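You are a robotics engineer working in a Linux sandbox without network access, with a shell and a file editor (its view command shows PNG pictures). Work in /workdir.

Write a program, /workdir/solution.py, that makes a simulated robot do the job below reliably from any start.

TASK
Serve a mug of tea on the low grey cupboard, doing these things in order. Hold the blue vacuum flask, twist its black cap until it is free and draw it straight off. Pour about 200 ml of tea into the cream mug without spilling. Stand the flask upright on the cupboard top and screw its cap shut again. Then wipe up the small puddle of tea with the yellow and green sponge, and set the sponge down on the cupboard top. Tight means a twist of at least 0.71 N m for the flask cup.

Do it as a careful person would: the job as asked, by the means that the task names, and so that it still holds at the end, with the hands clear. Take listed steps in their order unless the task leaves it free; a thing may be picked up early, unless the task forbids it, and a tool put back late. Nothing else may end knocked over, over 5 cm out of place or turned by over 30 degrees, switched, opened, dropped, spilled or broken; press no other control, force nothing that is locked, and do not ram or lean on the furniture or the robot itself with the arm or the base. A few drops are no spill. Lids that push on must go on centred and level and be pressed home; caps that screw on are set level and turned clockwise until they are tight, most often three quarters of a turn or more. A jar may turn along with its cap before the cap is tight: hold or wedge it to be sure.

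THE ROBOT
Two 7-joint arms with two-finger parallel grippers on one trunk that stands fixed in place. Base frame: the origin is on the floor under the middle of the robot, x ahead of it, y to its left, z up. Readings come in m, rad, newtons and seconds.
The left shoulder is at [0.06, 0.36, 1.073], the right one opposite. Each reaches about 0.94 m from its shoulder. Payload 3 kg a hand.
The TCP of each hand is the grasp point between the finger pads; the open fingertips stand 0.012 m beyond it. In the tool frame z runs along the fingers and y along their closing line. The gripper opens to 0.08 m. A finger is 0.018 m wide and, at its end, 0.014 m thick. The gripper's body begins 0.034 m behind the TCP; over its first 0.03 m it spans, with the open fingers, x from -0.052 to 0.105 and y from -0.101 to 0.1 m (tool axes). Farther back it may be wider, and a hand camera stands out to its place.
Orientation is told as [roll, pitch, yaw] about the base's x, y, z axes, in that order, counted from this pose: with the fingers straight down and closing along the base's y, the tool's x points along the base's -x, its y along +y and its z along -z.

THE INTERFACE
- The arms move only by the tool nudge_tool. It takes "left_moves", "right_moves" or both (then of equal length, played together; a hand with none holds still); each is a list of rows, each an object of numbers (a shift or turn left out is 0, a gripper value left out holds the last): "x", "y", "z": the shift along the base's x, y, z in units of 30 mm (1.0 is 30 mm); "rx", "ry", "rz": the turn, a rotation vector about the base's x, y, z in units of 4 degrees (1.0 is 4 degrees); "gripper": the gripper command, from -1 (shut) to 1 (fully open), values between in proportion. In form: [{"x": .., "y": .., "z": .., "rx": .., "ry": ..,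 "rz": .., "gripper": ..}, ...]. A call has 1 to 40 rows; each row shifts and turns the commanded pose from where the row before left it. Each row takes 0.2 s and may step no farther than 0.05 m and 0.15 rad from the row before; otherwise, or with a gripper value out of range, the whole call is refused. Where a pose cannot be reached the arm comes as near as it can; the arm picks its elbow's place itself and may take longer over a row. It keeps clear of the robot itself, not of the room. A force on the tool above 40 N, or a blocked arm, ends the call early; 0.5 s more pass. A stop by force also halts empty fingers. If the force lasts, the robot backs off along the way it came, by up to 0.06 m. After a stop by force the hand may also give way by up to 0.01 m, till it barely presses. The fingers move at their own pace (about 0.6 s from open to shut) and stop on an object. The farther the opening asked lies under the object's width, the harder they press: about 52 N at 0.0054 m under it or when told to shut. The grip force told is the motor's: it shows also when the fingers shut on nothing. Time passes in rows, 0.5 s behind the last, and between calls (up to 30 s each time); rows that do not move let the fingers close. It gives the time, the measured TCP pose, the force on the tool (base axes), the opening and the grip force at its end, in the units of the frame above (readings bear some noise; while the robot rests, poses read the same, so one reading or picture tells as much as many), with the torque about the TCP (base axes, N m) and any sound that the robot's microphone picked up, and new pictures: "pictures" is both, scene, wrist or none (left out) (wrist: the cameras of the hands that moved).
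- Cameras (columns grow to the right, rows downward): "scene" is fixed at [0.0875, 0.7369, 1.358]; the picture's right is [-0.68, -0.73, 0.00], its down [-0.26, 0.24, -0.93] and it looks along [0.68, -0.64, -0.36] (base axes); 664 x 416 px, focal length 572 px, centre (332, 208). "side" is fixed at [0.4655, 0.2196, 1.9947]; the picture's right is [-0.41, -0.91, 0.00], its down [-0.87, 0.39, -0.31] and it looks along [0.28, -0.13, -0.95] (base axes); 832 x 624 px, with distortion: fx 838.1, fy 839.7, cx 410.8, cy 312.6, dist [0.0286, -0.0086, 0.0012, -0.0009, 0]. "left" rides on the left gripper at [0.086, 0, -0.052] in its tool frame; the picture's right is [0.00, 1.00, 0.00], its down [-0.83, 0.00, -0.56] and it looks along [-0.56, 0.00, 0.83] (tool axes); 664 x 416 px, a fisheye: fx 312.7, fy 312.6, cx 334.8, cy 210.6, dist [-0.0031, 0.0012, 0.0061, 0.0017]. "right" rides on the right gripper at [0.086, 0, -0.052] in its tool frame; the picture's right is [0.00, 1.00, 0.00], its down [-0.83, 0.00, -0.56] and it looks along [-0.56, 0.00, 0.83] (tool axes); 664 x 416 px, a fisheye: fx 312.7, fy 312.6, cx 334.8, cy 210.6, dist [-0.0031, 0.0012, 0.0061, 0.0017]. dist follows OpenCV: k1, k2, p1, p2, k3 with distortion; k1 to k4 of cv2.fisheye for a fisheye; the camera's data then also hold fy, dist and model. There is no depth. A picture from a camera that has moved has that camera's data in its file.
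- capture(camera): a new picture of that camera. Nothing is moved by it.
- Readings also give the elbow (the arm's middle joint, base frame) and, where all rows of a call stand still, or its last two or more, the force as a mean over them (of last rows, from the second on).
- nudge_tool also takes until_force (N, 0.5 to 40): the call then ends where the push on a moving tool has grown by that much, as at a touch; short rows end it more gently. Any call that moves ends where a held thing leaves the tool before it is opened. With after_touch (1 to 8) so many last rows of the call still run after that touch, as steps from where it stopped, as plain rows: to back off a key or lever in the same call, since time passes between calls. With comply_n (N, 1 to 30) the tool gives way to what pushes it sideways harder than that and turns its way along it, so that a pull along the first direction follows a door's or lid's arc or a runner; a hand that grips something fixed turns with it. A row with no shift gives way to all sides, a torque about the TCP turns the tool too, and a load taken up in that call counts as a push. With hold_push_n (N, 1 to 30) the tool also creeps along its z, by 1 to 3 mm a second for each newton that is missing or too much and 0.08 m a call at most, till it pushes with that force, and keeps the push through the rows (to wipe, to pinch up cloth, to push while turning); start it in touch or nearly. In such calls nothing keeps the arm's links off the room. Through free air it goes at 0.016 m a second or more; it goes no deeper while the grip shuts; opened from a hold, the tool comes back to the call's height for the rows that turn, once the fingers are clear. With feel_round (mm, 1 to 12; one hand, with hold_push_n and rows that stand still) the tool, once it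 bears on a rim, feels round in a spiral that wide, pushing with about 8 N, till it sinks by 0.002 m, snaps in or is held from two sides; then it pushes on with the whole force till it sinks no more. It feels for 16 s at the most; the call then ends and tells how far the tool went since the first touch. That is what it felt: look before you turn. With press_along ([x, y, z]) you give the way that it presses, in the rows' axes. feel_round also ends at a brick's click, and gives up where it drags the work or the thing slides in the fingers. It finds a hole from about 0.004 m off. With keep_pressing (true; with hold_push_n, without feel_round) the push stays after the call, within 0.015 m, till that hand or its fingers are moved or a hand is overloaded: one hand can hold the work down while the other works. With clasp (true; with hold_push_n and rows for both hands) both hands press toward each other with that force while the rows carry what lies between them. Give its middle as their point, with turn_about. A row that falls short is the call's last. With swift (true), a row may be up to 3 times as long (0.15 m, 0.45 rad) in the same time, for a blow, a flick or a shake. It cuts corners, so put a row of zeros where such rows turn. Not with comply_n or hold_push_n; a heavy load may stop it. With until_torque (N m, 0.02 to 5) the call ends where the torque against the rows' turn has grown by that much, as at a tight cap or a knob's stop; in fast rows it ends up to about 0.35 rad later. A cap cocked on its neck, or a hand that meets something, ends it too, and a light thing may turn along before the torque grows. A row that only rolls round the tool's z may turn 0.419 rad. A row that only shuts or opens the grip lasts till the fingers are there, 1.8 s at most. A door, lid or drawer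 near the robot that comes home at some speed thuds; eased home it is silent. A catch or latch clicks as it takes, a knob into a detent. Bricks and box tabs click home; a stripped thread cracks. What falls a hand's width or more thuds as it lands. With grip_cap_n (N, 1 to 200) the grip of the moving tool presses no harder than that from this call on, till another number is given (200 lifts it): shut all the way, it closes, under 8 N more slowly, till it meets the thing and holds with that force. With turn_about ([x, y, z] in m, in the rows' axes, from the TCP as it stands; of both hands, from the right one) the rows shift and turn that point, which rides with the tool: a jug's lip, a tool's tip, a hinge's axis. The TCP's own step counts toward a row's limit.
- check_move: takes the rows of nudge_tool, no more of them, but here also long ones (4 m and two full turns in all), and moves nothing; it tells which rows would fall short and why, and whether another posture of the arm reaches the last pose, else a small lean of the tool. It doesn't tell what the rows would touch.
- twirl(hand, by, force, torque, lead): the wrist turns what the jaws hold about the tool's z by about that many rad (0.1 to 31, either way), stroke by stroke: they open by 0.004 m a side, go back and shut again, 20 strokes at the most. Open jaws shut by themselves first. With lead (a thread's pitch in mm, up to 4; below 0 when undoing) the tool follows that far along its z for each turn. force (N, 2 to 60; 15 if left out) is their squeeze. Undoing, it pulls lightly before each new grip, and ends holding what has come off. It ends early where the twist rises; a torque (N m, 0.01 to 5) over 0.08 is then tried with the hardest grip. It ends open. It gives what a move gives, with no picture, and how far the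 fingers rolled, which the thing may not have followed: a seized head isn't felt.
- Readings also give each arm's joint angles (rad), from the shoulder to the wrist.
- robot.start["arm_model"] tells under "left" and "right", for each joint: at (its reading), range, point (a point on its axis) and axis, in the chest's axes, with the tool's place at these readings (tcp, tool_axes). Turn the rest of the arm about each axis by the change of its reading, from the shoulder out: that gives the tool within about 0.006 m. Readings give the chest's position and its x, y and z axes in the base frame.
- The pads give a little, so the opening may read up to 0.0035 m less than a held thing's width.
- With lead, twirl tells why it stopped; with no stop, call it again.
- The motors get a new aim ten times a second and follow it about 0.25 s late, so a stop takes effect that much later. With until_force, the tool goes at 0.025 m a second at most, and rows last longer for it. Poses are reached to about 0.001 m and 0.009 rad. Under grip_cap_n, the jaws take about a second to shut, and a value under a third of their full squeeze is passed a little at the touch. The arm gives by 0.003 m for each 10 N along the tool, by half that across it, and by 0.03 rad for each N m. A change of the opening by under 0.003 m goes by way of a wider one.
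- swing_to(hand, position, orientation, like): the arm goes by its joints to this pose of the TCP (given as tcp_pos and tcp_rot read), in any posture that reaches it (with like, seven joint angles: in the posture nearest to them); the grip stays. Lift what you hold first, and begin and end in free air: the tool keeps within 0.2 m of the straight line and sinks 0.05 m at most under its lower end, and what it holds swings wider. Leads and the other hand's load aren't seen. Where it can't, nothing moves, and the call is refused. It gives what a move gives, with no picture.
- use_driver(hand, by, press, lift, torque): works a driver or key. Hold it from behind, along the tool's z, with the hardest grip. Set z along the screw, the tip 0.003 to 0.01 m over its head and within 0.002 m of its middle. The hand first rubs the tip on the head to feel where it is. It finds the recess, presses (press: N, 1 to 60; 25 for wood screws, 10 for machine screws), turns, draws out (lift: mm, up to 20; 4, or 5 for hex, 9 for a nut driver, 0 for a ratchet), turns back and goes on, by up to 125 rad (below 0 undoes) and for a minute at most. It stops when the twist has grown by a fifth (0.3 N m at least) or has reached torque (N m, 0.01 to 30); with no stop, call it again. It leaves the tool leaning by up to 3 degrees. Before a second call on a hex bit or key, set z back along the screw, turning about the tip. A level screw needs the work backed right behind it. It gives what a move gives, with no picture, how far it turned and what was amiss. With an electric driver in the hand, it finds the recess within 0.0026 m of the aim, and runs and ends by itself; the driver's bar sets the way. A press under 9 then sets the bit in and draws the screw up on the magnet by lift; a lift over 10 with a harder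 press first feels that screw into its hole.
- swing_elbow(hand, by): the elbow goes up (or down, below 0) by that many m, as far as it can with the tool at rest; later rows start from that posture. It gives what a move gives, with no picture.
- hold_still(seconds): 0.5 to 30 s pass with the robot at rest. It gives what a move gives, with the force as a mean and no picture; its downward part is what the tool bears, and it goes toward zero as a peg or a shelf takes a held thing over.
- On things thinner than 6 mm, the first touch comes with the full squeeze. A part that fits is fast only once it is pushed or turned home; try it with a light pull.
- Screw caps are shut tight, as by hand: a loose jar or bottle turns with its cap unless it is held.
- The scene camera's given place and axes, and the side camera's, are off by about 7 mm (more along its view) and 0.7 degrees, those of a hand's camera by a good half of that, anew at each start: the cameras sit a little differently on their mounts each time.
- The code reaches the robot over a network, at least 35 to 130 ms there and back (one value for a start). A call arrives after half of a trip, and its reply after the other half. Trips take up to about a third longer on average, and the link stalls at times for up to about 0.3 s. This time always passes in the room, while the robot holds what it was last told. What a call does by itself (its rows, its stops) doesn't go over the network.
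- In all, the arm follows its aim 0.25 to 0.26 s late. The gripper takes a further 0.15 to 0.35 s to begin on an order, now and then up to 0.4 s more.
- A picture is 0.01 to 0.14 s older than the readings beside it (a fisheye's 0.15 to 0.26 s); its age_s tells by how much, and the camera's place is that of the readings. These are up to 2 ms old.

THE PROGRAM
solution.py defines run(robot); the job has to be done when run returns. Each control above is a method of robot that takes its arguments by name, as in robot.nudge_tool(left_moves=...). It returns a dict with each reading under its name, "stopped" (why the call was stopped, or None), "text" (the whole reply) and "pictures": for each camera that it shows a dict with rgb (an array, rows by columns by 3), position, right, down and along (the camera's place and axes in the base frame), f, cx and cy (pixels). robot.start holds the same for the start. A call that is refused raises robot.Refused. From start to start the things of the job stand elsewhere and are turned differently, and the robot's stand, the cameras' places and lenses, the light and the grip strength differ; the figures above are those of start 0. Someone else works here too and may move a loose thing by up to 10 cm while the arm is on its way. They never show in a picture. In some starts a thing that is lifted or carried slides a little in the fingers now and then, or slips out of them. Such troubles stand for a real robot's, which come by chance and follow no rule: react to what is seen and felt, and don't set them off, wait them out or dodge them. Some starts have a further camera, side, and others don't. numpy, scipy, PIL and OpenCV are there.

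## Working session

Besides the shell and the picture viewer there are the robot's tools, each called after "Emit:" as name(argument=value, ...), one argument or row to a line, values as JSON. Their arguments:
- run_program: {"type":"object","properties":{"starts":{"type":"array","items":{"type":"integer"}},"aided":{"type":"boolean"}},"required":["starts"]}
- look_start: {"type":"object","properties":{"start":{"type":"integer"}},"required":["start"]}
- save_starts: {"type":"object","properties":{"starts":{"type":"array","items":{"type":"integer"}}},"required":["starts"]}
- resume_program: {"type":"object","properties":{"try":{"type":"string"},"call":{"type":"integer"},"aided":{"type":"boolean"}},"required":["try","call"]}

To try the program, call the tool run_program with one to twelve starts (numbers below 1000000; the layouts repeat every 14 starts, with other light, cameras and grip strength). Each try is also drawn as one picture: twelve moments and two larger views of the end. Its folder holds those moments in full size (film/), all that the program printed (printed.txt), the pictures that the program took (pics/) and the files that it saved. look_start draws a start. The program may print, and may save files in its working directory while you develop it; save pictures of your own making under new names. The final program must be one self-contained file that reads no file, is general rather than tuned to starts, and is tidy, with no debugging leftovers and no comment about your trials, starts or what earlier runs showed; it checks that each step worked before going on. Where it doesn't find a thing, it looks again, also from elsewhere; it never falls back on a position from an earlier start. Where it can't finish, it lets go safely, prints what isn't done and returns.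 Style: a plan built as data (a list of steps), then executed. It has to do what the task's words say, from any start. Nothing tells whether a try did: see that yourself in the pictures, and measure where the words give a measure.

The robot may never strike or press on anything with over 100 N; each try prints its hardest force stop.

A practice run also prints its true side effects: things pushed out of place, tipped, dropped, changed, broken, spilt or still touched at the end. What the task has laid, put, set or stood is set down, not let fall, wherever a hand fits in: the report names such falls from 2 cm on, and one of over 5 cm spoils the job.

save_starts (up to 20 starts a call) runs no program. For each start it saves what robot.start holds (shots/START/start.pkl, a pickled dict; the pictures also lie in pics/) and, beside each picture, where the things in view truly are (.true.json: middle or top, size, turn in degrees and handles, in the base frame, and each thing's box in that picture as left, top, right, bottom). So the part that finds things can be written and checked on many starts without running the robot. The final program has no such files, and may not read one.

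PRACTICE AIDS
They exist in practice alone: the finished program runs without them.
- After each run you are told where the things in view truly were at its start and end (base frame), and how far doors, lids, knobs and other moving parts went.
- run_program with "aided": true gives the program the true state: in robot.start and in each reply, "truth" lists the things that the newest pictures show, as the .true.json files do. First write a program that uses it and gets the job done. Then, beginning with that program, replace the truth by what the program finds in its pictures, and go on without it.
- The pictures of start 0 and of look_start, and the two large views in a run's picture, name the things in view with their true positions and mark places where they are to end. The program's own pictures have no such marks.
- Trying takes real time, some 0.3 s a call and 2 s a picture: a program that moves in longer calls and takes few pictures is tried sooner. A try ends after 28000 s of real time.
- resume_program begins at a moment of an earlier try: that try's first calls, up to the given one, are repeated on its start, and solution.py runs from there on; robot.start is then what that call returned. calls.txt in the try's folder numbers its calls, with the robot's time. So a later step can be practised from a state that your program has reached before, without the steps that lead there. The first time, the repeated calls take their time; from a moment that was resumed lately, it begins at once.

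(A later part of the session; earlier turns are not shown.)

```bash
cd /workdir; cat src/a_geom.py; cat src/f_run.py
```

```text
"""Serve a mug of tea: open the flask, pour, shut the flask again, wipe up the puddle.

One hand holds the flask from the side and pours; the other works the cap from above and
watches the pour. Things are found in the hand cameras, moves are planned on a model of the
arms, and the tea is weighed at the wrist. The job itself is the list PLAN at the end.
"""
import warnings
from collections import Counter
from dataclasses import dataclass, field, replace
from itertools import cycle
from typing import Callable

import cv2
import numpy as np
from scipy import ndimage
from scipy.spatial.transform import Rotation

# Sizes of the things, in m; heights count from the surface they stand on.
FLASK_R, NECK_R, CAP_R = 0.0375, 0.028, 0.0365
FOOT_TOP, SHOULDER, MOUTH, CAP_RIM, CAP_TOP = 0.012, 0.195, 0.253, 0.199, 0.265
MUG_R, MUG_H, HANDLE_REACH = 0.039, 0.095, 0.077
SPONGE_SIZE = np.array([0.09, 0.06, 0.032])
TOP_SIZE = np.array([0.40, 0.80])

# Where the hands take hold.
FLASK_GRIP, CAP_GRIP = 0.165, 0.243
SPONGE_GRIP = 0.01  # the height of the fingertips, which must stay off the top when the sponge is pressed
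PALM_GAP = 0.003    # the flask's axis lies this far beyond the TCP when it touches the palm
CAP_LIFT = 0.078    # draws the cap clear of the neck
BACK_OFF = 0.065    # an open hand is clear of a thing this far behind its grasp
HELD_FOOT = np.array([FLASK_GRIP, 0.0, PALM_GAP])  # the foot of the held flask, in tool axes

UP = np.array([0.0, 0.0, 1.0])
FINGERS_DOWN = np.diag([-1.0, 1.0, -1.0])
HANDS = ("right", "left")
OTHER = {"right": "left", "left": "right"}


# ---------------------------------------------------------------- geometry

def norm(v):
    return np.linalg.norm(v, axis=-1)


def unit(v):
    v = np.asarray(v, float)
    return v / np.maximum(norm(v), 1e-12)[..., None]


def wrap(angle, period=2 * np.pi):
    return (angle + period / 2) % period - period / 2


def heading(azimuth):
    """The level unit vector(s) of this azimuth."""
    return np.stack([np.cos(azimuth), np.sin(azimuth), np.zeros(np.shape(azimuth))], -1)


def azimuth_of(v):
    return np.arctan2(v[..., 1], v[..., 0])


def turn(rotvec):
    rotvec = np.asarray(rotvec, float)
    return Rotation.from_rotvec(rotvec.reshape(-1, 3)).as_matrix().reshape(rotvec.shape + (3,))


def turn_between(start, end):
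    """The rotation vector(s) that take the axes start to the axes end."""
    step = end @ np.swapaxes(start, -1, -2)
    return Rotation.from_matrix(step.reshape(-1, 3, 3)).as_rotvec().reshape(step.shape[:-1])


def apply(axes, v):
    return (axes @ np.asarray(v, float)[..., None])[..., 0]


def side_axes(azimuth, roll=0.0):
    """A level hand that points along azimuth with its camera underneath, then rolled."""
    z = heading(azimuth)
    x = np.broadcast_to(-UP, z.shape)
    return turn(z * np.asarray(roll)[..., None]) @ np.stack([x, np.cross(z, x), z], -1)


def top_axes(azimuth, lean=0.0):
    """A hand from above whose camera looks along azimuth and whose fingers lean that way."""
    yaw = turn(np.multiply.outer(azimuth, UP))
    return yaw @ turn(np.multiply.outer(lean, [0.0, -1.0, 0.0])) @ FINGERS_DOWN


def tip_drop(axes):
    """How far under the TCP the lowest edge of the fingertips lies, for a hand from above."""
    return 0.012 * np.abs(axes[..., 2, 2]) + 0.009 * np.abs(axes[..., 2, 0])


def grid(*values):
    """Every combination of the values, as one flat array for each."""
    return [g.ravel() for g in np.meshgrid(*values, indexing="ij")]


def ring(radius, count):
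    return radius * heading(np.arange(count) * 2 * np.pi / count)


# ---------------------------------------------------------------- the robot's body
# Bodies are sets of balls, each a row of x, y, z and radius.

def hand_balls(opening):
    balls = [(0, y, -0.054, 0.021) for y in np.linspace(-0.081, 0.081, 7)]
    balls += [(0, y, -0.083, 0.029) for y in np.linspace(-0.075, 0.075, 5)]
    balls += [(0.089, 0, -0.057, 0.023), (0.055, 0, -0.08, 0.014)]
    balls += [(-0.034, y, -0.063, 0.023) for y in (-0.015, 0.015)]
    balls += [(0, 0, -0.13, 0.046), (0, 0, -0.17, 0.048), (0, 0, -0.207, 0.05), (0, 0, -0.24, 0.05)]
    for side in (-1, 1):
        finger = side * opening / 2
        balls += [(0, finger + side * 0.007, 0.003, 0.01), (0, finger + side * 0.013, -0.013, 0.012),
                  (0, finger + side * 0.016, -0.028, 0.012), (0, side * 0.06, -0.125, 0.03),
                  (0.01, side * 0.093, -0.043, 0.009), (-0.01, side * 0.093, -0.043, 0.009)]
    return np.array(balls)


def placed(balls, pos, axes):
    """Balls given in a frame, at one or many poses of that frame."""
    centres = balls[:, :3] @ np.swapaxes(axes, -1, -2) + np.asarray(pos)[..., None, :]
    radii = np.broadcast_to(balls[:, 3:], centres.shape[:-1] + (1,))
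    return np.concatenate([centres, radii], -1)


def gap_between(balls, others):
    """For each set of balls, its distance to the one set others (at most 0.1 m)."""
    flat, others = balls.reshape(-1, 4), others.reshape(-1, 4)
    beyond = np.maximum(flat[:, :3].min(0) - others[:, :3], others[:, :3] - flat[:, :3].max(0))
    gap = np.full(len(flat), 0.1)
    for other in others[beyond.max(1) < 0.22]:
        offset = flat[:, :3] - other[:3]
        gap = np.minimum(gap, np.sqrt(np.einsum("ij,ij->i", offset, offset)) - flat[:, 3] - other[3])
    return gap.reshape(balls.shape[:-1]).min(-1)


def hidden_share(eye, target, balls):
    """For the eye(s), how much of a mug-sized thing at the target the balls hide."""
    points = target + np.vstack([ring(MUG_R, 8) + z * UP for z in (-0.04, 0.04)])
    rays, centres = points - eye[..., None, :], balls[:, :3] - eye[..., None, :]
    along = np.clip(rays @ np.swapaxes(centres, -1, -2) / norm(rays)[..., None] ** 2, 0, 1)
    miss = norm(centres[..., None, :, :] - along[..., None] * rays[..., None, :])
    return (miss < balls[:, 3]).any(-1).mean(-1)


def flask_balls():
    """The flask in the hand, less its foot, which may rest on the cupboard."""
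    balls = [(-z, 0, 0, FLASK_R) for z in np.linspace(0.052, 0.16, 5)] + [(-z, 0, 0, NECK_R) for z in (0.2, 0.225)]
    for z, radius in ((0.024, FLASK_R), (SHOULDER - 0.008, FLASK_R), (MOUTH - 0.008, NECK_R)):
        balls += [(-z, x, y, 0.009) for x, y, _ in ring(radius - 0.008, 8)]
    return placed(np.array(balls), HELD_FOOT, np.eye(3))


def holding(foot, azimuth):
    """The pose of a hand that points along azimuth and holds the flask upright on this foot."""
    axes = side_axes(azimuth)
    return foot - apply(axes, HELD_FOOT), axes


OPEN_HAND = hand_balls(0.08)
FLASK_HAND = np.vstack([hand_balls(0.074), flask_balls()])
CAP_HAND = np.vstack([hand_balls(0.074), [(0, 0, 0.015, 0.048)]])
SPONGE_HAND = np.vstack([hand_balls(0.05), [(x, 0, -0.008, 0.02) for x in (-0.035, 0.035)]])


class Arm:
    """Kinematics of one arm, for whole batches of postures at once."""

    SEEDS = np.array([(j1, 0.6, 0.2 - j1, 1.7, j5, 1.1, j7) for j1 in (-0.4, 0.2, 0.9)
                      for j5 in (-2.0, 0.0, 2.0) for j7 in (-2.3, 0.7)])
    HOME = np.array([0.0, -0.35, 0.0, 1.9, 0.0, 1.59, 0.0])
    LINK_RADII = np.array([0.056, 0.058, 0.045, 0.05, 0.06, 0.06, 0.065, 0.065, 0.065, 0.065, 0.07])

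    def __init__(self, model, chest):
        self.rest = np.array(model["at"])
        self.low, self.high = np.array(model["range"]).T
        self.points = np.array(model["point"]) + chest
        self.directions = unit(model["axis"])
        self.tcp = np.array(model["tcp"]) + chest
        self.tool = Rotation.from_matrix(np.array(model["tool_axes"]).T).as_matrix()
        self.shoulder = self.points[0]
        self.mirror = np.sign(self.directions[0, 2])  # one arm is the mirror image of the other
        self.margin = 0.006  # the arm picks its elbow's place itself
        self.skews = [np.cross(np.eye(3), d) for d in self.directions]

    def frames(self, q):
        """The TCP, the tool's axes, and a point and a direction for each joint."""
        change = np.asarray(q) - self.rest
        rot, shift, points, directions = np.eye(3), np.zeros(change.shape[:-1] + (3,)), [], []
        for i, skew in enumerate(self.skews):
            angle = change[..., i, None, None]
            points.append(rot @ self.points[i] + shift)
            rot = rot @ (np.eye(3) + np.sin(angle) * skew + (1 - np.cos(angle)) * (skew @ skew))
            directions.append(rot @ self.directions[i])
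            shift = points[-1] - rot @ self.points[i]
        return rot @ self.tcp + shift, rot @ self.tool, np.stack(points, -2), np.stack(directions, -2)

    def solve(self, q, pos, axes, steps):
        """The postures near q that reach these poses, and whether they do."""
        low, high = self.low + 0.08, self.high - 0.08
        low[3] = 0.58
        for step in range(steps + 1):
            now, now_axes, points, directions = self.frames(q)
            spin = np.cross(now_axes, axes, axisa=-2, axisb=-2).sum(-2)
            cosine = ((now_axes * axes).sum((-1, -2)) - 1) / 2
            angle = np.arctan2(norm(spin) / 2, cosine)
            error = np.concatenate([pos - now, 0.3 * angle[..., None] * unit(spin)], -1)
            if step == steps:
                return q, norm(error) < 0.0015
            jac = np.concatenate([np.cross(directions, now[..., None, :] - points), 0.3 * directions], -1)
            gram = np.swapaxes(jac, -1, -2) @ jac + 1e-4 * np.eye(6)
            change = (jac @ np.linalg.solve(gram, error[..., None]))[..., 0]
            change *= np.minimum(1, 0.4 / (np.abs(change).max(-1, keepdims=True) + 1e-9))
            q = np.clip(q + change, low, high)

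    def postures(self, pos, axes):
        """Elbow-up postures for a batch of poses: for each, its pose's index and its joints."""
        index, seed = grid(np.arange(len(pos)), np.arange(len(self.SEEDS)))
        q, reached = self.solve(self.SEEDS[seed], pos[index], axes[index], 30)
        good = reached & (self.frames(q)[2][:, 3, 2] > self.shoulder[2] - 0.03) & (np.abs(q[:, 0]) < 1.5)
        index, q = index[good], q[good]
        _, first = np.unique(np.c_[index, np.round(q / 0.5)], axis=0, return_index=True)
        return index[first], q[first]

    def trace(self, q, pos, axes):
        """Follow paths (step, path, ...) from the postures q: the joints, and which paths work."""
        q, joints, good = np.broadcast_to(q, pos.shape[1:-1] + (7,)), [], True
        for step_pos, step_axes in zip(pos, axes):
            new, reached = self.solve(q, step_pos, step_axes, 3)
            good = good & reached & (np.abs(new - q).max(-1) < 0.6)
            joints.append(new)
            q = new
        return np.array(joints), good

    def strain(self, q):
        """A cost that grows near the joints' limits and near full stretch."""
        margin = np.minimum(q - self.low, self.high - q)
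        margin[..., 3] = np.minimum(q[..., 3] - 0.45, margin[..., 3])
        return np.exp(-margin / 0.25).sum(-1) + 0.05 * q[..., 2] ** 2

    def balls(self, q, hand):
        pos, axes, points, directions = self.frames(q)
        shoulder, upper, elbow, wrist = (points[..., i, :] for i in (0, 2, 3, 4))
        back = directions[..., 4, :]
        back = back * np.sign((back * (elbow - wrist)).sum(-1, keepdims=True))
        bulge, hinge = self.mirror * directions[..., 5, :], directions[..., 3, :]
        links = np.stack([wrist, wrist + 0.072 * bulge, wrist + 0.085 * bulge + 0.08 * back,
                          wrist + 0.05 * bulge + 0.16 * back, wrist + 0.23 * back, wrist + 0.31 * back,
                          elbow + 0.055 * hinge, elbow - 0.055 * hinge, 0.7 * upper + 0.3 * shoulder,
                          0.4 * upper + 0.6 * shoulder, shoulder], -2)
        radii = np.broadcast_to(self.LINK_RADII[:, None] + self.margin, links.shape[:-1] + (1,))
        return np.concatenate([placed(hand, pos, axes), np.concatenate([links, radii], -1)], -2)


# ---------------------------------------------------------------- the room

@dataclass
class Scene:
    """Where things are. Points lie on the cupboard top; a thing that is not in the way is None."""
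    top: np.ndarray = None
    top_yaw: float = 0.0
    flask: np.ndarray = None
    mug: np.ndarray = None
    handle: float = 0.0
    sponge: np.ndarray = None
    sponge_yaw: float = 0.0
    puddle: np.ndarray = None
    doubt: float = 0.0  # the things count as so much wider

    def raised(self, by):
        """The same scene with the top so much higher."""
        names = ("top", "flask", "mug", "sponge", "puddle")
        return replace(self, **{name: getattr(self, name) + by * UP for name in names})

    def below(self, point):
        return np.r_[point[:2], self.top[2]]

    def on_top(self, points):
        """The points in the cupboard top's own axes, x toward the wall."""
        return (points - self.top) @ turn(self.top_yaw * UP)

    def inside(self, points):
        """How far the points lie inside the edges of the top."""
        return (TOP_SIZE / 2 - np.abs(self.on_top(points)[..., :2])).min(-1)

    def spots(self, step, margin=0.0):
        """A grid of points over the top."""
        x, y = np.meshgrid(*(np.arange(margin - half, half - margin, step) for half in TOP_SIZE / 2), indexing="ij")
        return self.top + np.stack([x, y, 0 * x], -1) @ turn(-self.top_yaw * UP)

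    def posts(self):
        """The things as upright cylinders: foot, radius, height."""
        posts = [(self.mug, MUG_R, MUG_H)]
        posts += [(self.mug + r * heading(self.handle), 0.01, MUG_H - 0.008) for r in (0.052, HANDLE_REACH - 0.009)]
        if self.flask is not None:
            posts.append((self.flask, FLASK_R, CAP_TOP))
        if self.sponge is not None:
            posts.append((self.sponge, 0.054, 0.045))
        return posts

    def room(self, feet):
        """How far from the other things the flask would stand on these feet."""
        gaps = [norm((feet - foot)[..., :2]) - radius for foot, radius, _ in replace(self, flask=None).posts()]
        return np.min(gaps, 0) - FLASK_R

    def clearance(self, balls, top=True):
        """For each set of balls, its distance to the things, the wall and (if asked) the cupboard."""
        if self.top is None:
            return np.ones(balls.shape[:-2])

        def solid(sideways, above):
            outside = np.hypot(np.maximum(sideways, 0), np.maximum(above, 0))
            return outside + np.minimum(np.maximum(sideways, above), 0)

        local = self.on_top(balls[..., :3])
        distance = TOP_SIZE[0] / 2 - local[..., 0]
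        if top:
            edge = np.maximum(-local[..., 0] - TOP_SIZE[0] / 2 - 0.025, np.abs(local[..., 1]) - TOP_SIZE[1] / 2)
            distance = np.minimum(distance, solid(edge, local[..., 2]))
        for foot, radius, height in self.posts():
            sideways = np.hypot(balls[..., 0] - foot[0], balls[..., 1] - foot[1]) - radius - self.doubt
            distance = np.minimum(distance, solid(sideways, local[..., 2] - height))
        return (distance - balls[..., 3]).min(-1)


# ---------------------------------------------------------------- the plan

@dataclass
class Step:
    what: str
    action: Callable
    check: Callable = None  # tells whether the action worked; most actions also check as they go
    back: int = 0           # after a failure, the plan is taken up so many steps earlier
    when: Callable = None   # tells whether the step is called for at all


PLAN = [
    Step("find the things", Job.survey),
    Step("look at the mug", Job.study_mug),
    Step("hold the flask", Job.take_flask, Job.flask_is_held),
    Step("stand the flask where both hands reach it", Job.stand_flask, Job.flask_stands),
    Step("twist the cap free", Job.unscrew_cap, Job.cap_is_free),
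    Step("draw the cap off", Job.draw_cap_off, Job.cap_is_held),
    Step("bring the flask to the mug", Job.bring_flask_to_mug, Job.flask_hangs),
    Step("pour the tea", Job.pour_tea, Job.mug_is_filled, back=1),
    Step("stand the flask upright", Job.stand_flask, Job.flask_stands),
    Step("set the cap on", Job.seat_cap, Job.cap_is_seated),
    Step("screw the cap shut", Job.screw_cap_shut, Job.cap_is_tight, back=1),
    Step("let go of the cap", Job.release_cap),
    Step("let go of the flask", Job.release_flask, Job.sight_flask),
    Step("look at the puddle", Job.study_puddle),
    Step("look for the sponge", Job.seek_sponge),
    Step("take the sponge", Job.take_sponge, Job.sponge_is_held, back=1),
    Step("wipe the puddle", Job.wipe, Job.sponge_is_held, back=2),
    Step("set the sponge down", Job.lay_sponge_down),
    Step("see that the sponge lies on the top", Job.seek_sponge),
    Step("leave the top dry", Job.look_at_top, Job.top_is_dry, back=4),
    Step("draw the hands back", Job.clear_hands),
]

LET_GO = [
    Step("stand the flask down", Job.stand_flask, when=Job.flask_is_lifted),
    Step("stand the flask where it is", Job.set_flask_down, when=Job.flask_can_come_down),
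    Step("put the cap back on the neck", Job.seat_cap, Job.cap_is_seated, when=Job.cap_can_go_back),
    Step("let go of the cap", Job.release_cap, when=Job.cap_can_be_left),
    Step("let go of the flask", Job.release_flask, when=Job.flask_can_be_left),
    Step("set the sponge down", Job.release_sponge, when=Job.sponge_is_in_hand),
    Step("draw the hands back", Job.clear_hands),
]


def execute(job, plan, tries):
    """Work through the steps, giving each so many tries; returns those that were not done."""
    index, failures = 0, Counter()
    while index < len(plan):
        step = plan[index]
        try:
            if not step.when or step.when(job):
                step.action(job)
                if step.check and not step.check(job):
                    raise Failed("the check says no")
            index += 1
        except Exception as trouble:  # whatever it is, the hands must not be left in mid-air
            print(f"could not {step.what}: {trouble}")
            failures[index] += 1
            if failures[index] == tries:
                break
            index -= step.back
    return plan[index:]


def run(robot):
    job = Job(robot)
    undone = execute(job, PLAN, tries=5)
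    if undone:
        for step in LET_GO:
            execute(job, [step], tries=2)
        print("not done:", "; ".join(step.what for step in undone))
    else:
        print("done")
```

```bash
cd /workdir; cat src/b_plan.py
```

```text
# ---------------------------------------------------------------- planning
# Each planner lays out many candidate paths, follows them all on the arm's model and keeps the cheapest.

AZIMUTHS = np.radians(np.arange(-165, 181, 15.0))
TILTS = np.radians(np.r_[0:80:8.0, 80:101:4.0])
DRY_TILT = np.radians(48)  # no tea runs yet; the lip is over the mug from here on
LOW_CARRY, HIGH_CARRY = 0.018, MUG_H + 0.025
MIN_GAP = 0.007


@dataclass
class Path:
    """Tool poses with the joints expected at each."""
    pos: np.ndarray
    axes: np.ndarray
    joints: np.ndarray
    cost: float

    def __getitem__(self, part):
        return Path(self.pos[part], self.axes[part], self.joints[part], self.cost)


def rate(arm, scene, hand, q, pos, axes, extra=0.0, top=True, under_way=False):
    """Follow the candidate paths; return the feasible ones as (index, Path), cheapest first.

    A hand that is under way may stay about as close to things as it is at first.
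    """
    axes = np.broadcast_to(axes, pos.shape + (3,))
    joints, good = arm.trace(q, pos, axes)
    index = np.flatnonzero(good)
    if not len(index):
        return []
    gaps = scene.clearance(arm.balls(joints[:, index], hand), top)
    gap = gaps.min(0)
    clear = (gap > MIN_GAP) | (under_way & (gap > gaps[0] - 0.001))
    cost = arm.strain(joints[:, index]).max(0) + 3 * np.exp(-np.maximum(gap, 0) / 0.008)
    cost = cost + np.broadcast_to(extra, good.shape)[index]
    return [(index[k], Path(pos[:, index[k]], axes[:, index[k]], joints[:, index[k]], cost[k]))
            for k in np.argsort(cost) if clear[k]]


def best_of_each(options, keys):
    """Of the options that share a key, only the first."""
    seen = {}
    for index, path in options:
        seen.setdefault(keys[index], path)
    return list(seen.items())


def flask_grasps(arm, scene):
    """Side grasps as (azimuth, path); the path leads from the grasp straight back."""
    pos, axes = holding(scene.flask, AZIMUTHS)
    index, q = arm.postures(pos, axes)
    back = np.linspace(0, BACK_OFF, 4)[:, None, None] * heading(AZIMUTHS[index])
    options = rate(arm, replace(scene, flask=None), OPEN_HAND, q, pos[index] - back, axes[index])
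    return best_of_each(options, AZIMUTHS[index])


def cap_grasps(arm, scene, foot):
    """Grasps of the cap from above; each path leads from the grasp straight up."""
    azimuth = azimuth_of(foot - arm.shoulder)
    pos = foot + np.multiply.outer(CAP_GRIP + np.linspace(0, CAP_LIFT, 4), UP)
    axes = top_axes(azimuth)
    _, q = arm.postures(pos[:1], axes[None])
    q = q[np.abs(q[:, 4]) < 1.0]
    paths = np.broadcast_to(pos[:, None], (len(pos), len(q), 3))
    return [path for _, path in rate(arm, replace(scene, flask=None), OPEN_HAND, q, paths, axes)]


def carries(arm, scene, q, start, start_azimuth, end, end_azimuth, extra=0.0):
    """Ways to carry the flask upright from foot to foot, for a batch of such jobs: (job, path)."""
    count = max(np.size(start_azimuth), np.size(end_azimuth))
    job, way = grid(np.arange(count), np.arange(4))
    lift = np.array([LOW_CARRY, LOW_CARRY, LOW_CARRY, HIGH_CARRY])[way]
    bulge = np.array([0.0, 0.11, -0.11, 0.0])[way]
    start, end = (np.broadcast_to(p, (count, 3))[job] for p in (start, end))
    first, last = (np.broadcast_to(a, count)[job] for a in (start_azimuth, end_azimuth))
    along = np.r_[0, 0, 0, np.linspace(0, 1, 13), 1, 1, 1][:, None]
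    raised = np.r_[0, 0.33, 0.67, np.ones(13), 0.67, 0.33, 0][:, None]
    feet = start + along[..., None] * (end - start)
    feet += (bulge * np.sin(np.pi * along))[..., None] * unit(np.cross(UP, end - start))
    feet[..., 2] += raised * (scene.top[2] + lift - feet[..., 2])
    overhang = np.maximum(0, FLASK_R - scene.inside(feet).min(0))
    extra = np.broadcast_to(extra, count)[job] + np.array([0, 0.15, 0.15, 2.5])[way] + 6 * overhang
    pos, axes = holding(feet, first + along * wrap(last - first))
    q = np.broadcast_to(q, (count, 7))[job]
    options = rate(arm, replace(scene, flask=None), FLASK_HAND, q, pos, axes, extra, under_way=True)
    return best_of_each(options, job)


def tilt_poses(scene, azimuth, side):
    """Poses that tip the flask through TILTS with its lip as low over the mug as is safe."""
    axes = side_axes(np.full(len(TILTS), azimuth), side * TILTS)
    lip = HELD_FOOT - [MOUTH, side * NECK_R, 0]
    toward = side * np.cross(heading(azimuth), UP)
    short = np.interp(TILTS, [0, DRY_TILT], [0.075, 0.008])
    pos = scene.mug - np.outer(short, toward) - apply(axes, lip)
    heights = np.arange(MUG_H + 0.015, MOUTH + HIGH_CARRY + 0.01, 0.005)
    trial = pos[:, None] + np.outer(heights, UP)
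    gap = replace(scene, flask=None).clearance(placed(FLASK_HAND, trial, axes[:, None]))
    foot = trial[..., 2] + apply(axes, HELD_FOOT)[:, 2:] - FLASK_R * np.sin(TILTS)[:, None]
    blocked = (gap < 0.012) | (foot < scene.top[2] + LOW_CARRY)
    height = np.where(blocked, heights + 0.005, heights[0]).max(1)
    height = np.maximum(height, np.r_[height[0], height[:-1] - 0.045])
    height = np.maximum.accumulate(height[::-1])[::-1]
    return pos + np.outer(height, UP), axes, np.interp(np.radians(80), TILTS, height) - MUG_H


@dataclass
class Pour:
    """A way to pour: the hand's azimuth, the side it rolls to, its poses at TILTS and the carry to them."""
    azimuth: float
    side: int
    tilt: Path
    carry: Path = None

    def poses(self, start, end):
        """The hand's poses from one tilt to another."""
        angles = np.linspace(start, end, 2 + int(abs(end - start) / 0.07))
        pos = np.stack([np.interp(angles, TILTS, part) for part in self.tilt.pos.T], 1)
        return pos, side_axes(np.full(len(angles), self.azimuth), self.side * angles)


def tilts(arm, scene):
    """The ways in which this arm can tip the flask over the mug, cheapest first."""
    radial = azimuth_of(scene.mug - arm.shoulder)
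    azimuth, side = grid(AZIMUTHS[np.abs(wrap(AZIMUTHS - radial)) < 1.9], [-1, 1])
    pos, axes, drop = (np.array(a) for a in zip(*(tilt_poses(scene, *way) for way in zip(azimuth, side))))
    index, q = arm.postures(pos[:, 0], axes[:, 0])
    options = rate(arm, replace(scene, flask=None), FLASK_HAND, q, pos[index].swapaxes(0, 1),
                   axes[index].swapaxes(0, 1), 20 * drop[index])
    return [(Pour(azimuth[i], side[i], path), 20 * drop[i]) for i, path in best_of_each(options, index)]


def plan_pour(arm, scene, q, ways):
    """The cheapest carry and tilt from the posture q, or None."""
    if not ways:
        return None
    pos, axes = arm.frames(q)[:2]
    ends = np.array([way.tilt.pos[0] + way.tilt.axes[0] @ HELD_FOOT for way, _ in ways])
    options = carries(arm, scene, q, pos + axes @ HELD_FOOT, azimuth_of(axes[:, 2]),
                      ends, np.array([way.azimuth for way, _ in ways]))
    if not options:
        return None
    paths = [ways[job][0].tilt for job, _ in options]
    tipped = rate(arm, replace(scene, flask=None), FLASK_HAND, np.array([c.joints[-1] for _, c in options]),
                  np.stack([p.pos for p in paths], 1), np.stack([p.axes for p in paths], 1),
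                  np.array([carry.cost + ways[job][1] for job, carry in options]))
    if not tipped:
        return None
    job, carry = options[tipped[0][0]]
    return replace(ways[job][0], tilt=tipped[0][1], carry=carry)


def work_spots(scene, arms, holder):
    """Places for the flask where the other hand can reach its cap, as (cost, foot), cheapest first."""
    x, y = grid(np.arange(-0.15, 0.151, 0.025), np.arange(-0.35, 0.351, 0.025))
    spots = np.vstack([scene.flask, scene.top + np.c_[x, y, 0 * x] @ turn(-scene.top_yaw * UP)])
    room = scene.room(spots)
    wet = norm(spots - scene.puddle.mean(0))
    stretch = norm((spots - arms[OTHER[holder]].shoulder)[:, :2])
    moved = norm(spots - scene.flask)
    cost = (3 * moved + 0.3 * (moved > 0) + 25 * np.maximum(0, 0.19 - wet) + 15 * np.maximum(0, 0.06 - room)
            + 15 * np.maximum(0, 0.16 - norm(spots - scene.sponge)) + 10 * np.maximum(0, stretch - 0.72))
    good = (stretch < 0.755) & (wet > 0.125) & ((room > 0.025) | (moved == 0))
    return [(cost[i], spots[i]) for i in np.argsort(cost) if good[i]]


@dataclass
class Station:
    """Which hand holds the flask, how it takes it and where it stands it to be opened."""
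    holder: str
    grasp: Path
    spot: np.ndarray
    azimuth: float
    cost: float


def station_at(scene, arms, holder, spot, grasps, ways):
    arm, capper = arms[holder], arms[OTHER[holder]]
    cap = cap_grasps(capper, scene, spot)
    if not cap:
        return None
    twirling = np.vstack([capper.balls(cap[0].joints[0], OPEN_HAND)[-15:],
                          [(*(spot + p + 0.305 * UP), 0.03) for p in ring(0.085, 12)]])
    if np.array_equal(spot, scene.flask):
        options = [(grasp, azimuth, grasp.joints[0], grasp.cost) for azimuth, grasp in grasps]
    else:
        radial = azimuth_of(spot - arm.shoulder)
        which, last = grid(np.arange(len(grasps)), AZIMUTHS[np.abs(wrap(AZIMUTHS - radial)) < 1.5])
        first = np.array([grasps[i][0] for i in which])
        near = np.abs(wrap(last - first)) < 1.1
        which, first, last = which[near], first[near], last[near]
        paths = carries(arm, scene, np.array([grasps[i][1].joints[0] for i in which]), scene.flask, first,
                        spot, last, np.array([grasps[i][1].cost for i in which]))
        options = [(grasps[which[job]][1], last[job], path.joints[-1], path.cost) for job, path in paths]
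    tried = 0
    for grasp, azimuth, q, cost in options:
        pos, axes = holding(spot, azimuth)
        leave = pos - np.linspace(0, BACK_OFF, 4)[:, None, None] * heading(azimuth)
        if gap_between(arm.balls(q, OPEN_HAND), twirling) < 0.02 or not rate(
                arm, replace(scene, flask=None), OPEN_HAND, q, leave, axes):
            continue
        pour = plan_pour(arm, scene, q, ways)
        if pour:
            return Station(holder, grasp, spot, azimuth, cost + pour.tilt.cost)
        tried += 1
        if tried == 2:
            break
    return None


def plan_station(scene, arms):
    """The cheapest way to hold the flask, open it and pour, or None."""
    found = []
    for holder in HANDS:
        grasps = flask_grasps(arms[holder], scene)[:5]
        ways = grasps and tilts(arms[holder], scene)[:8]
        if not ways:
            continue
        tried, successes = [], 0
        for cost, spot in work_spots(scene, arms, holder):
            if any(norm(spot - other) < 0.045 for other in tried):
                continue
            tried.append(spot)
            station = station_at(scene, arms, holder, spot, grasps, ways)
            if station:
                wiping = wiping_cost(replace(scene, flask=spot), arms)
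                found.append(replace(station, cost=station.cost + cost + wiping))
                successes += wiping < 5
            if successes == 2 or len(tried) == 14:
                break
    return min(found, key=lambda station: station.cost, default=None)


def plan_stand(scene, arms, station, q):
    """The carry from the posture q to the station, or else to a free place near it; None if there is none."""
    arm, wish = arms[station.holder], scene.below(station.spot)
    pos, axes = arm.frames(q)[:2]
    spots = np.array([wish] + [spot for _, spot in work_spots(replace(scene, flask=wish), arms, station.holder)[:20]])
    options = carries(arm, scene, q, pos + axes @ HELD_FOOT, azimuth_of(axes[:, 2]), spots,
                      np.full(len(spots), station.azimuth), 50 * norm(spots - wish))
    return options[0][1] if options else None


def sponge_exit(axes):
    """Shifts that take an open hand off the sponge: straight up, then also back along its fingers."""
    back = unit(0.6 * UP - axes[..., 2])
    return np.array([0 * back, 0 * back + 0.026 * UP, 0.03 * back + 0.026 * UP, 0.06 * back + 0.026 * UP])


def sponge_grasps(arm, scene):
    """Grasps across the sponge, leaning where it lies far off; each path leads from the grasp back."""
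    facing, skew, lean, shift = grid([0, np.pi], np.radians([-15, 0, 15]), np.radians(np.arange(-48, 25, 12)),
                                     [-0.015, 0, 0.015])
    outward = np.cos(scene.sponge_yaw + facing - azimuth_of(scene.sponge - arm.shoulder))
    useful = (lean * outward >= 0) & (shift * outward <= 0) & ((lean != 0) | (skew == 0))
    facing, skew, lean, shift = (a[useful] for a in (facing, skew, lean, shift))
    axes = top_axes(scene.sponge_yaw + facing + skew, lean)
    pos = scene.sponge + shift[:, None] * heading(scene.sponge_yaw + facing)
    pos[:, 2] += SPONGE_GRIP + tip_drop(axes)
    index, q = arm.postures(pos, axes)
    extra = (np.abs(lean) + 2 * np.abs(skew) + 25 * np.abs(shift))[index]
    others = replace(scene, sponge=None)
    options = rate(arm, others, OPEN_HAND, q, pos[index] + sponge_exit(axes[index]), axes[index], extra, top=False)
    options = [(i, path) for i, path in options if others.clearance(arm.balls(path.joints[0], OPEN_HAND)) > 0.003]
    return [path for _, path in best_of_each(options, index)]


def wipe_strokes(puddle, yaw):
    """Points for the sponge's middle: lanes across the whole puddle, each there and back."""
    along, across = heading(yaw), heading(yaw + np.pi / 2)
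    middle = puddle.mean(0)
    u, v = (puddle - middle) @ along, (puddle - middle) @ across
    spare = max(0.004, (np.ptp(u) + 0.03 - SPONGE_SIZE[0]) / 2)
    length = max(0.03, np.ptp(v) / 2 + 0.004)
    middle = middle + (u.max() + u.min()) / 2 * along + (v.max() + v.min()) / 2 * across
    corners = [(lane * spare, end * length) for lane in (-1, 0, 1) for end in (-1, 1, -1)]
    return np.array([middle + a * along + b * across for a, b in corners])


def plan_wipe(arm, scene, q, pos, axes):
    """Take the sponge from the grasp (pos, axes) to the puddle and over it: (carry, strokes), or None."""
    offset, now = pos - scene.sponge, arm.frames(q)[0]
    spin, way = grid(np.radians(np.arange(-120, 121, 15.0)), np.arange(4))
    strokes = np.stack([wipe_strokes(scene.puddle, scene.sponge_yaw + s) for s in spin], 1)
    strokes = strokes + apply(turn(np.outer(spin, UP)), offset)
    along = np.r_[0, 0, np.linspace(0, 1, 13), 1, 1][:, None]
    raised = np.r_[0, 0.5, np.ones(13), 0.5, 0][:, None]
    carry = now + along[..., None] * (strokes[0] - now)
    bulge = np.array([0.0, 0.1, -0.1, 0.0])[way] * np.sin(np.pi * along)
    carry += bulge[..., None] * unit(np.cross(UP, strokes[0] - now))
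    carry[..., 2] += raised * (pos[2] + np.array([0.018, 0.018, 0.018, 0.11])[way] - carry[..., 2])
    spun = np.vstack([along * spin, np.broadcast_to(spin, strokes.shape[:2])])
    extra = 0.15 * np.abs(spin) + np.array([0, 0.15, 0.15, 0.5])[way]
    options = rate(arm, replace(scene, sponge=None), SPONGE_HAND, q, np.vstack([carry, strokes]),
                   turn(spun[..., None] * UP) @ axes, extra, top=False, under_way=True)
    for _, path in options:
        if scene.clearance(arm.balls(path.joints, SPONGE_HAND)[:, -11:]).min() > 0.01:
            return path[:len(carry)], path[len(carry) - 1:]
    return None


def plan_rest(arm, scene, carry):
    """The way back along the carry to the nearest place beside the wiped patch where the sponge can be left."""
    others = replace(scene, sponge=None)
    pos = np.c_[carry.pos[:, :2], np.full(len(carry.pos), carry.pos[0, 2])]
    distance = norm((pos - scene.puddle.mean(0))[:, :2])
    free = (distance > 0.125) & (others.inside(pos) > 0.06) & (others.room(pos) > 0.03)
    free &= norm((pos - scene.flask)[:, :2]) > FLASK_R + 0.07
    exits = pos + sponge_exit(carry.axes)
    options = rate(arm, others, OPEN_HAND, carry.joints, exits, carry.axes, 10 * distance, top=False)
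    last = max(2, next((index for index, _ in options if free[index]), 0))
    return carry[-3:last - 1:-1]


def plan_sponge(scene, arms):
    """The cost, the hand and the grasp with which the puddle is best wiped, or None."""
    grasps = sorted(((path, hand) for hand in HANDS for path in sponge_grasps(arms[hand], scene)[:4]),
                    key=lambda option: option[0].cost)
    found = []
    for grasp, hand in grasps:
        wipe = plan_wipe(arms[hand], scene, grasp.joints[0], grasp.pos[0], grasp.axes[0])
        if wipe:
            found.append((grasp.cost + wipe[0].cost, hand, grasp))
        if len(found) == 2:
            break
    return min(found, key=lambda option: option[0], default=None)


def wiping_cost(scene, arms):
    """What the wiping would cost; much more if it has no room to spare, or cannot be done."""
    for doubt, penalty in ((0.025, 0), (0.0, 5)):
        plan = plan_sponge(replace(scene, doubt=doubt), arms)
        if plan:
            return plan[0] + penalty
    return 30


CAMERA_AT = np.array([0.086, 0.0, -0.052])


def viewpoints(arm, scene, hand, q_now, target, slope, avoid, blockers):
    """Postures, best first and far apart, from which the hand's camera has a free view of the target.

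    slope is the wished angle of the view below the level. The arm keeps clear of the balls avoid
    and looks past each set of balls in blockers. An empty hand may also turn its camera to the
    far side, which lets it look straight down on distant things.
    """
    side, down, distance, turned = grid(np.radians([-70, -35, 0, 35, 70]), [0.35, 0.6, 0.85, 1.1, 1.35],
                                        [0.26, 0.34, 0.44, 0.58, 0.75], [0, 1] if hand is OPEN_HAND else [0])
    azimuth = azimuth_of(target - arm.shoulder) + side
    eye = target - distance[:, None] * (np.cos(down)[:, None] * heading(azimuth) - np.outer(np.sin(down), UP))
    axes = top_axes(azimuth + np.pi * turned, np.where(turned, down - np.pi / 2 - 0.55, np.pi / 2 - down - 0.26))
    seeds = np.tile([0.0, 0.1, 0.0, 1.7, 0.0, 1.2, 0.0], (len(eye), 1))
    seeds[:, 6] = 2.2 * turned * np.sign(side)
    q, good = arm.solve(seeds, eye - axes @ CAMERA_AT, axes, 25)
    balls = arm.balls(q, hand)
    good &= (scene.clearance(balls) > 0.04) & (gap_between(balls, avoid) > 0.05)
    good &= arm.frames(q)[2][:, 3, 2] > arm.shoulder[2]
    if scene.flask is not None and norm((target - scene.flask)[:2]) > FLASK_R:
        flask = [(*(scene.flask + z * UP), FLASK_R + 0.01) for z in np.linspace(0.03, 0.24, 7)]
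        blockers = [np.vstack([blockers[0], flask]), *blockers[1:]]
    cost = 5 * distance + 2.5 * np.abs(down - slope) + arm.strain(q) + 0.1 * np.abs(q - q_now).sum(1)
    cost += 10 * sum(hidden_share(eye, target, blocker) for blocker in blockers)
    if hand is not OPEN_HAND:
        cost += np.clip(25 * (0.08 - scene.inside(arm.frames(q)[0])), 0, 2)  # keep the load over the top
    chosen = []
    for i in np.argsort(cost):
        if good[i] and all(norm(eye[i] - eye[k]) > 0.14 for k in chosen):
            chosen.append(i)
    return q[chosen]


def route(arm, scene, hand, start, goal, others):
    """Postures to pass through, moving the joints evenly, from start to goal; None if there is no way."""
    def gap(q):
        balls = arm.balls(q, hand)
        return np.minimum(scene.clearance(balls), gap_between(balls, others) - 0.01)

    start_gap, goal_gap = gap(start), gap(goal)

    def free(a, b):
        q = a + np.linspace(0, 1, 30)[:, None, None] * (b - a)
        need = np.minimum(start_gap + 0.03 * norm(q - start), goal_gap + 0.03 * norm(q - goal)) - 0.003
        return (gap(q) >= np.minimum(need, 0.03)).all(0)

    if free(start[None], goal[None])[0]:
        return [goal]
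    nodes = [start, goal, arm.HOME]
    for q in (start, goal):
        pos, axes = arm.frames(q)[:2]
        inward = unit((arm.shoulder - pos) * [1, 1, 0])
        up, back, near = (a[1:, None] for a in grid([0, 0.1, 0.24], [0, 0.08], [0, 0.14]))
        away, reached = arm.solve(np.tile(q, (len(up), 1)), pos + up * UP - back * axes[:, 2] + near * inward, axes, 12)
        nodes += [*away[reached], np.r_[arm.HOME[:4], q[4:]]]
    nodes = np.array(nodes)
    i, j = np.triu_indices(len(nodes), 1)
    length = np.full((len(nodes), len(nodes)), np.inf)
    length[i, j] = length[j, i] = np.where(free(nodes[i], nodes[j]), 0.3 + norm(nodes[i] - nodes[j]), np.inf)
    to_goal = np.where(np.arange(len(nodes)) == 1, 0.0, np.inf)
    for _ in range(5):
        to_goal = np.minimum(to_goal, (length + to_goal).min(1))
    if np.isinf(to_goal[0]):
        return None
    way = [0]
    while way[-1] != 1:
        way.append(np.argmin(length[way[-1]] + to_goal))
    return list(nodes[way[1:]])
```

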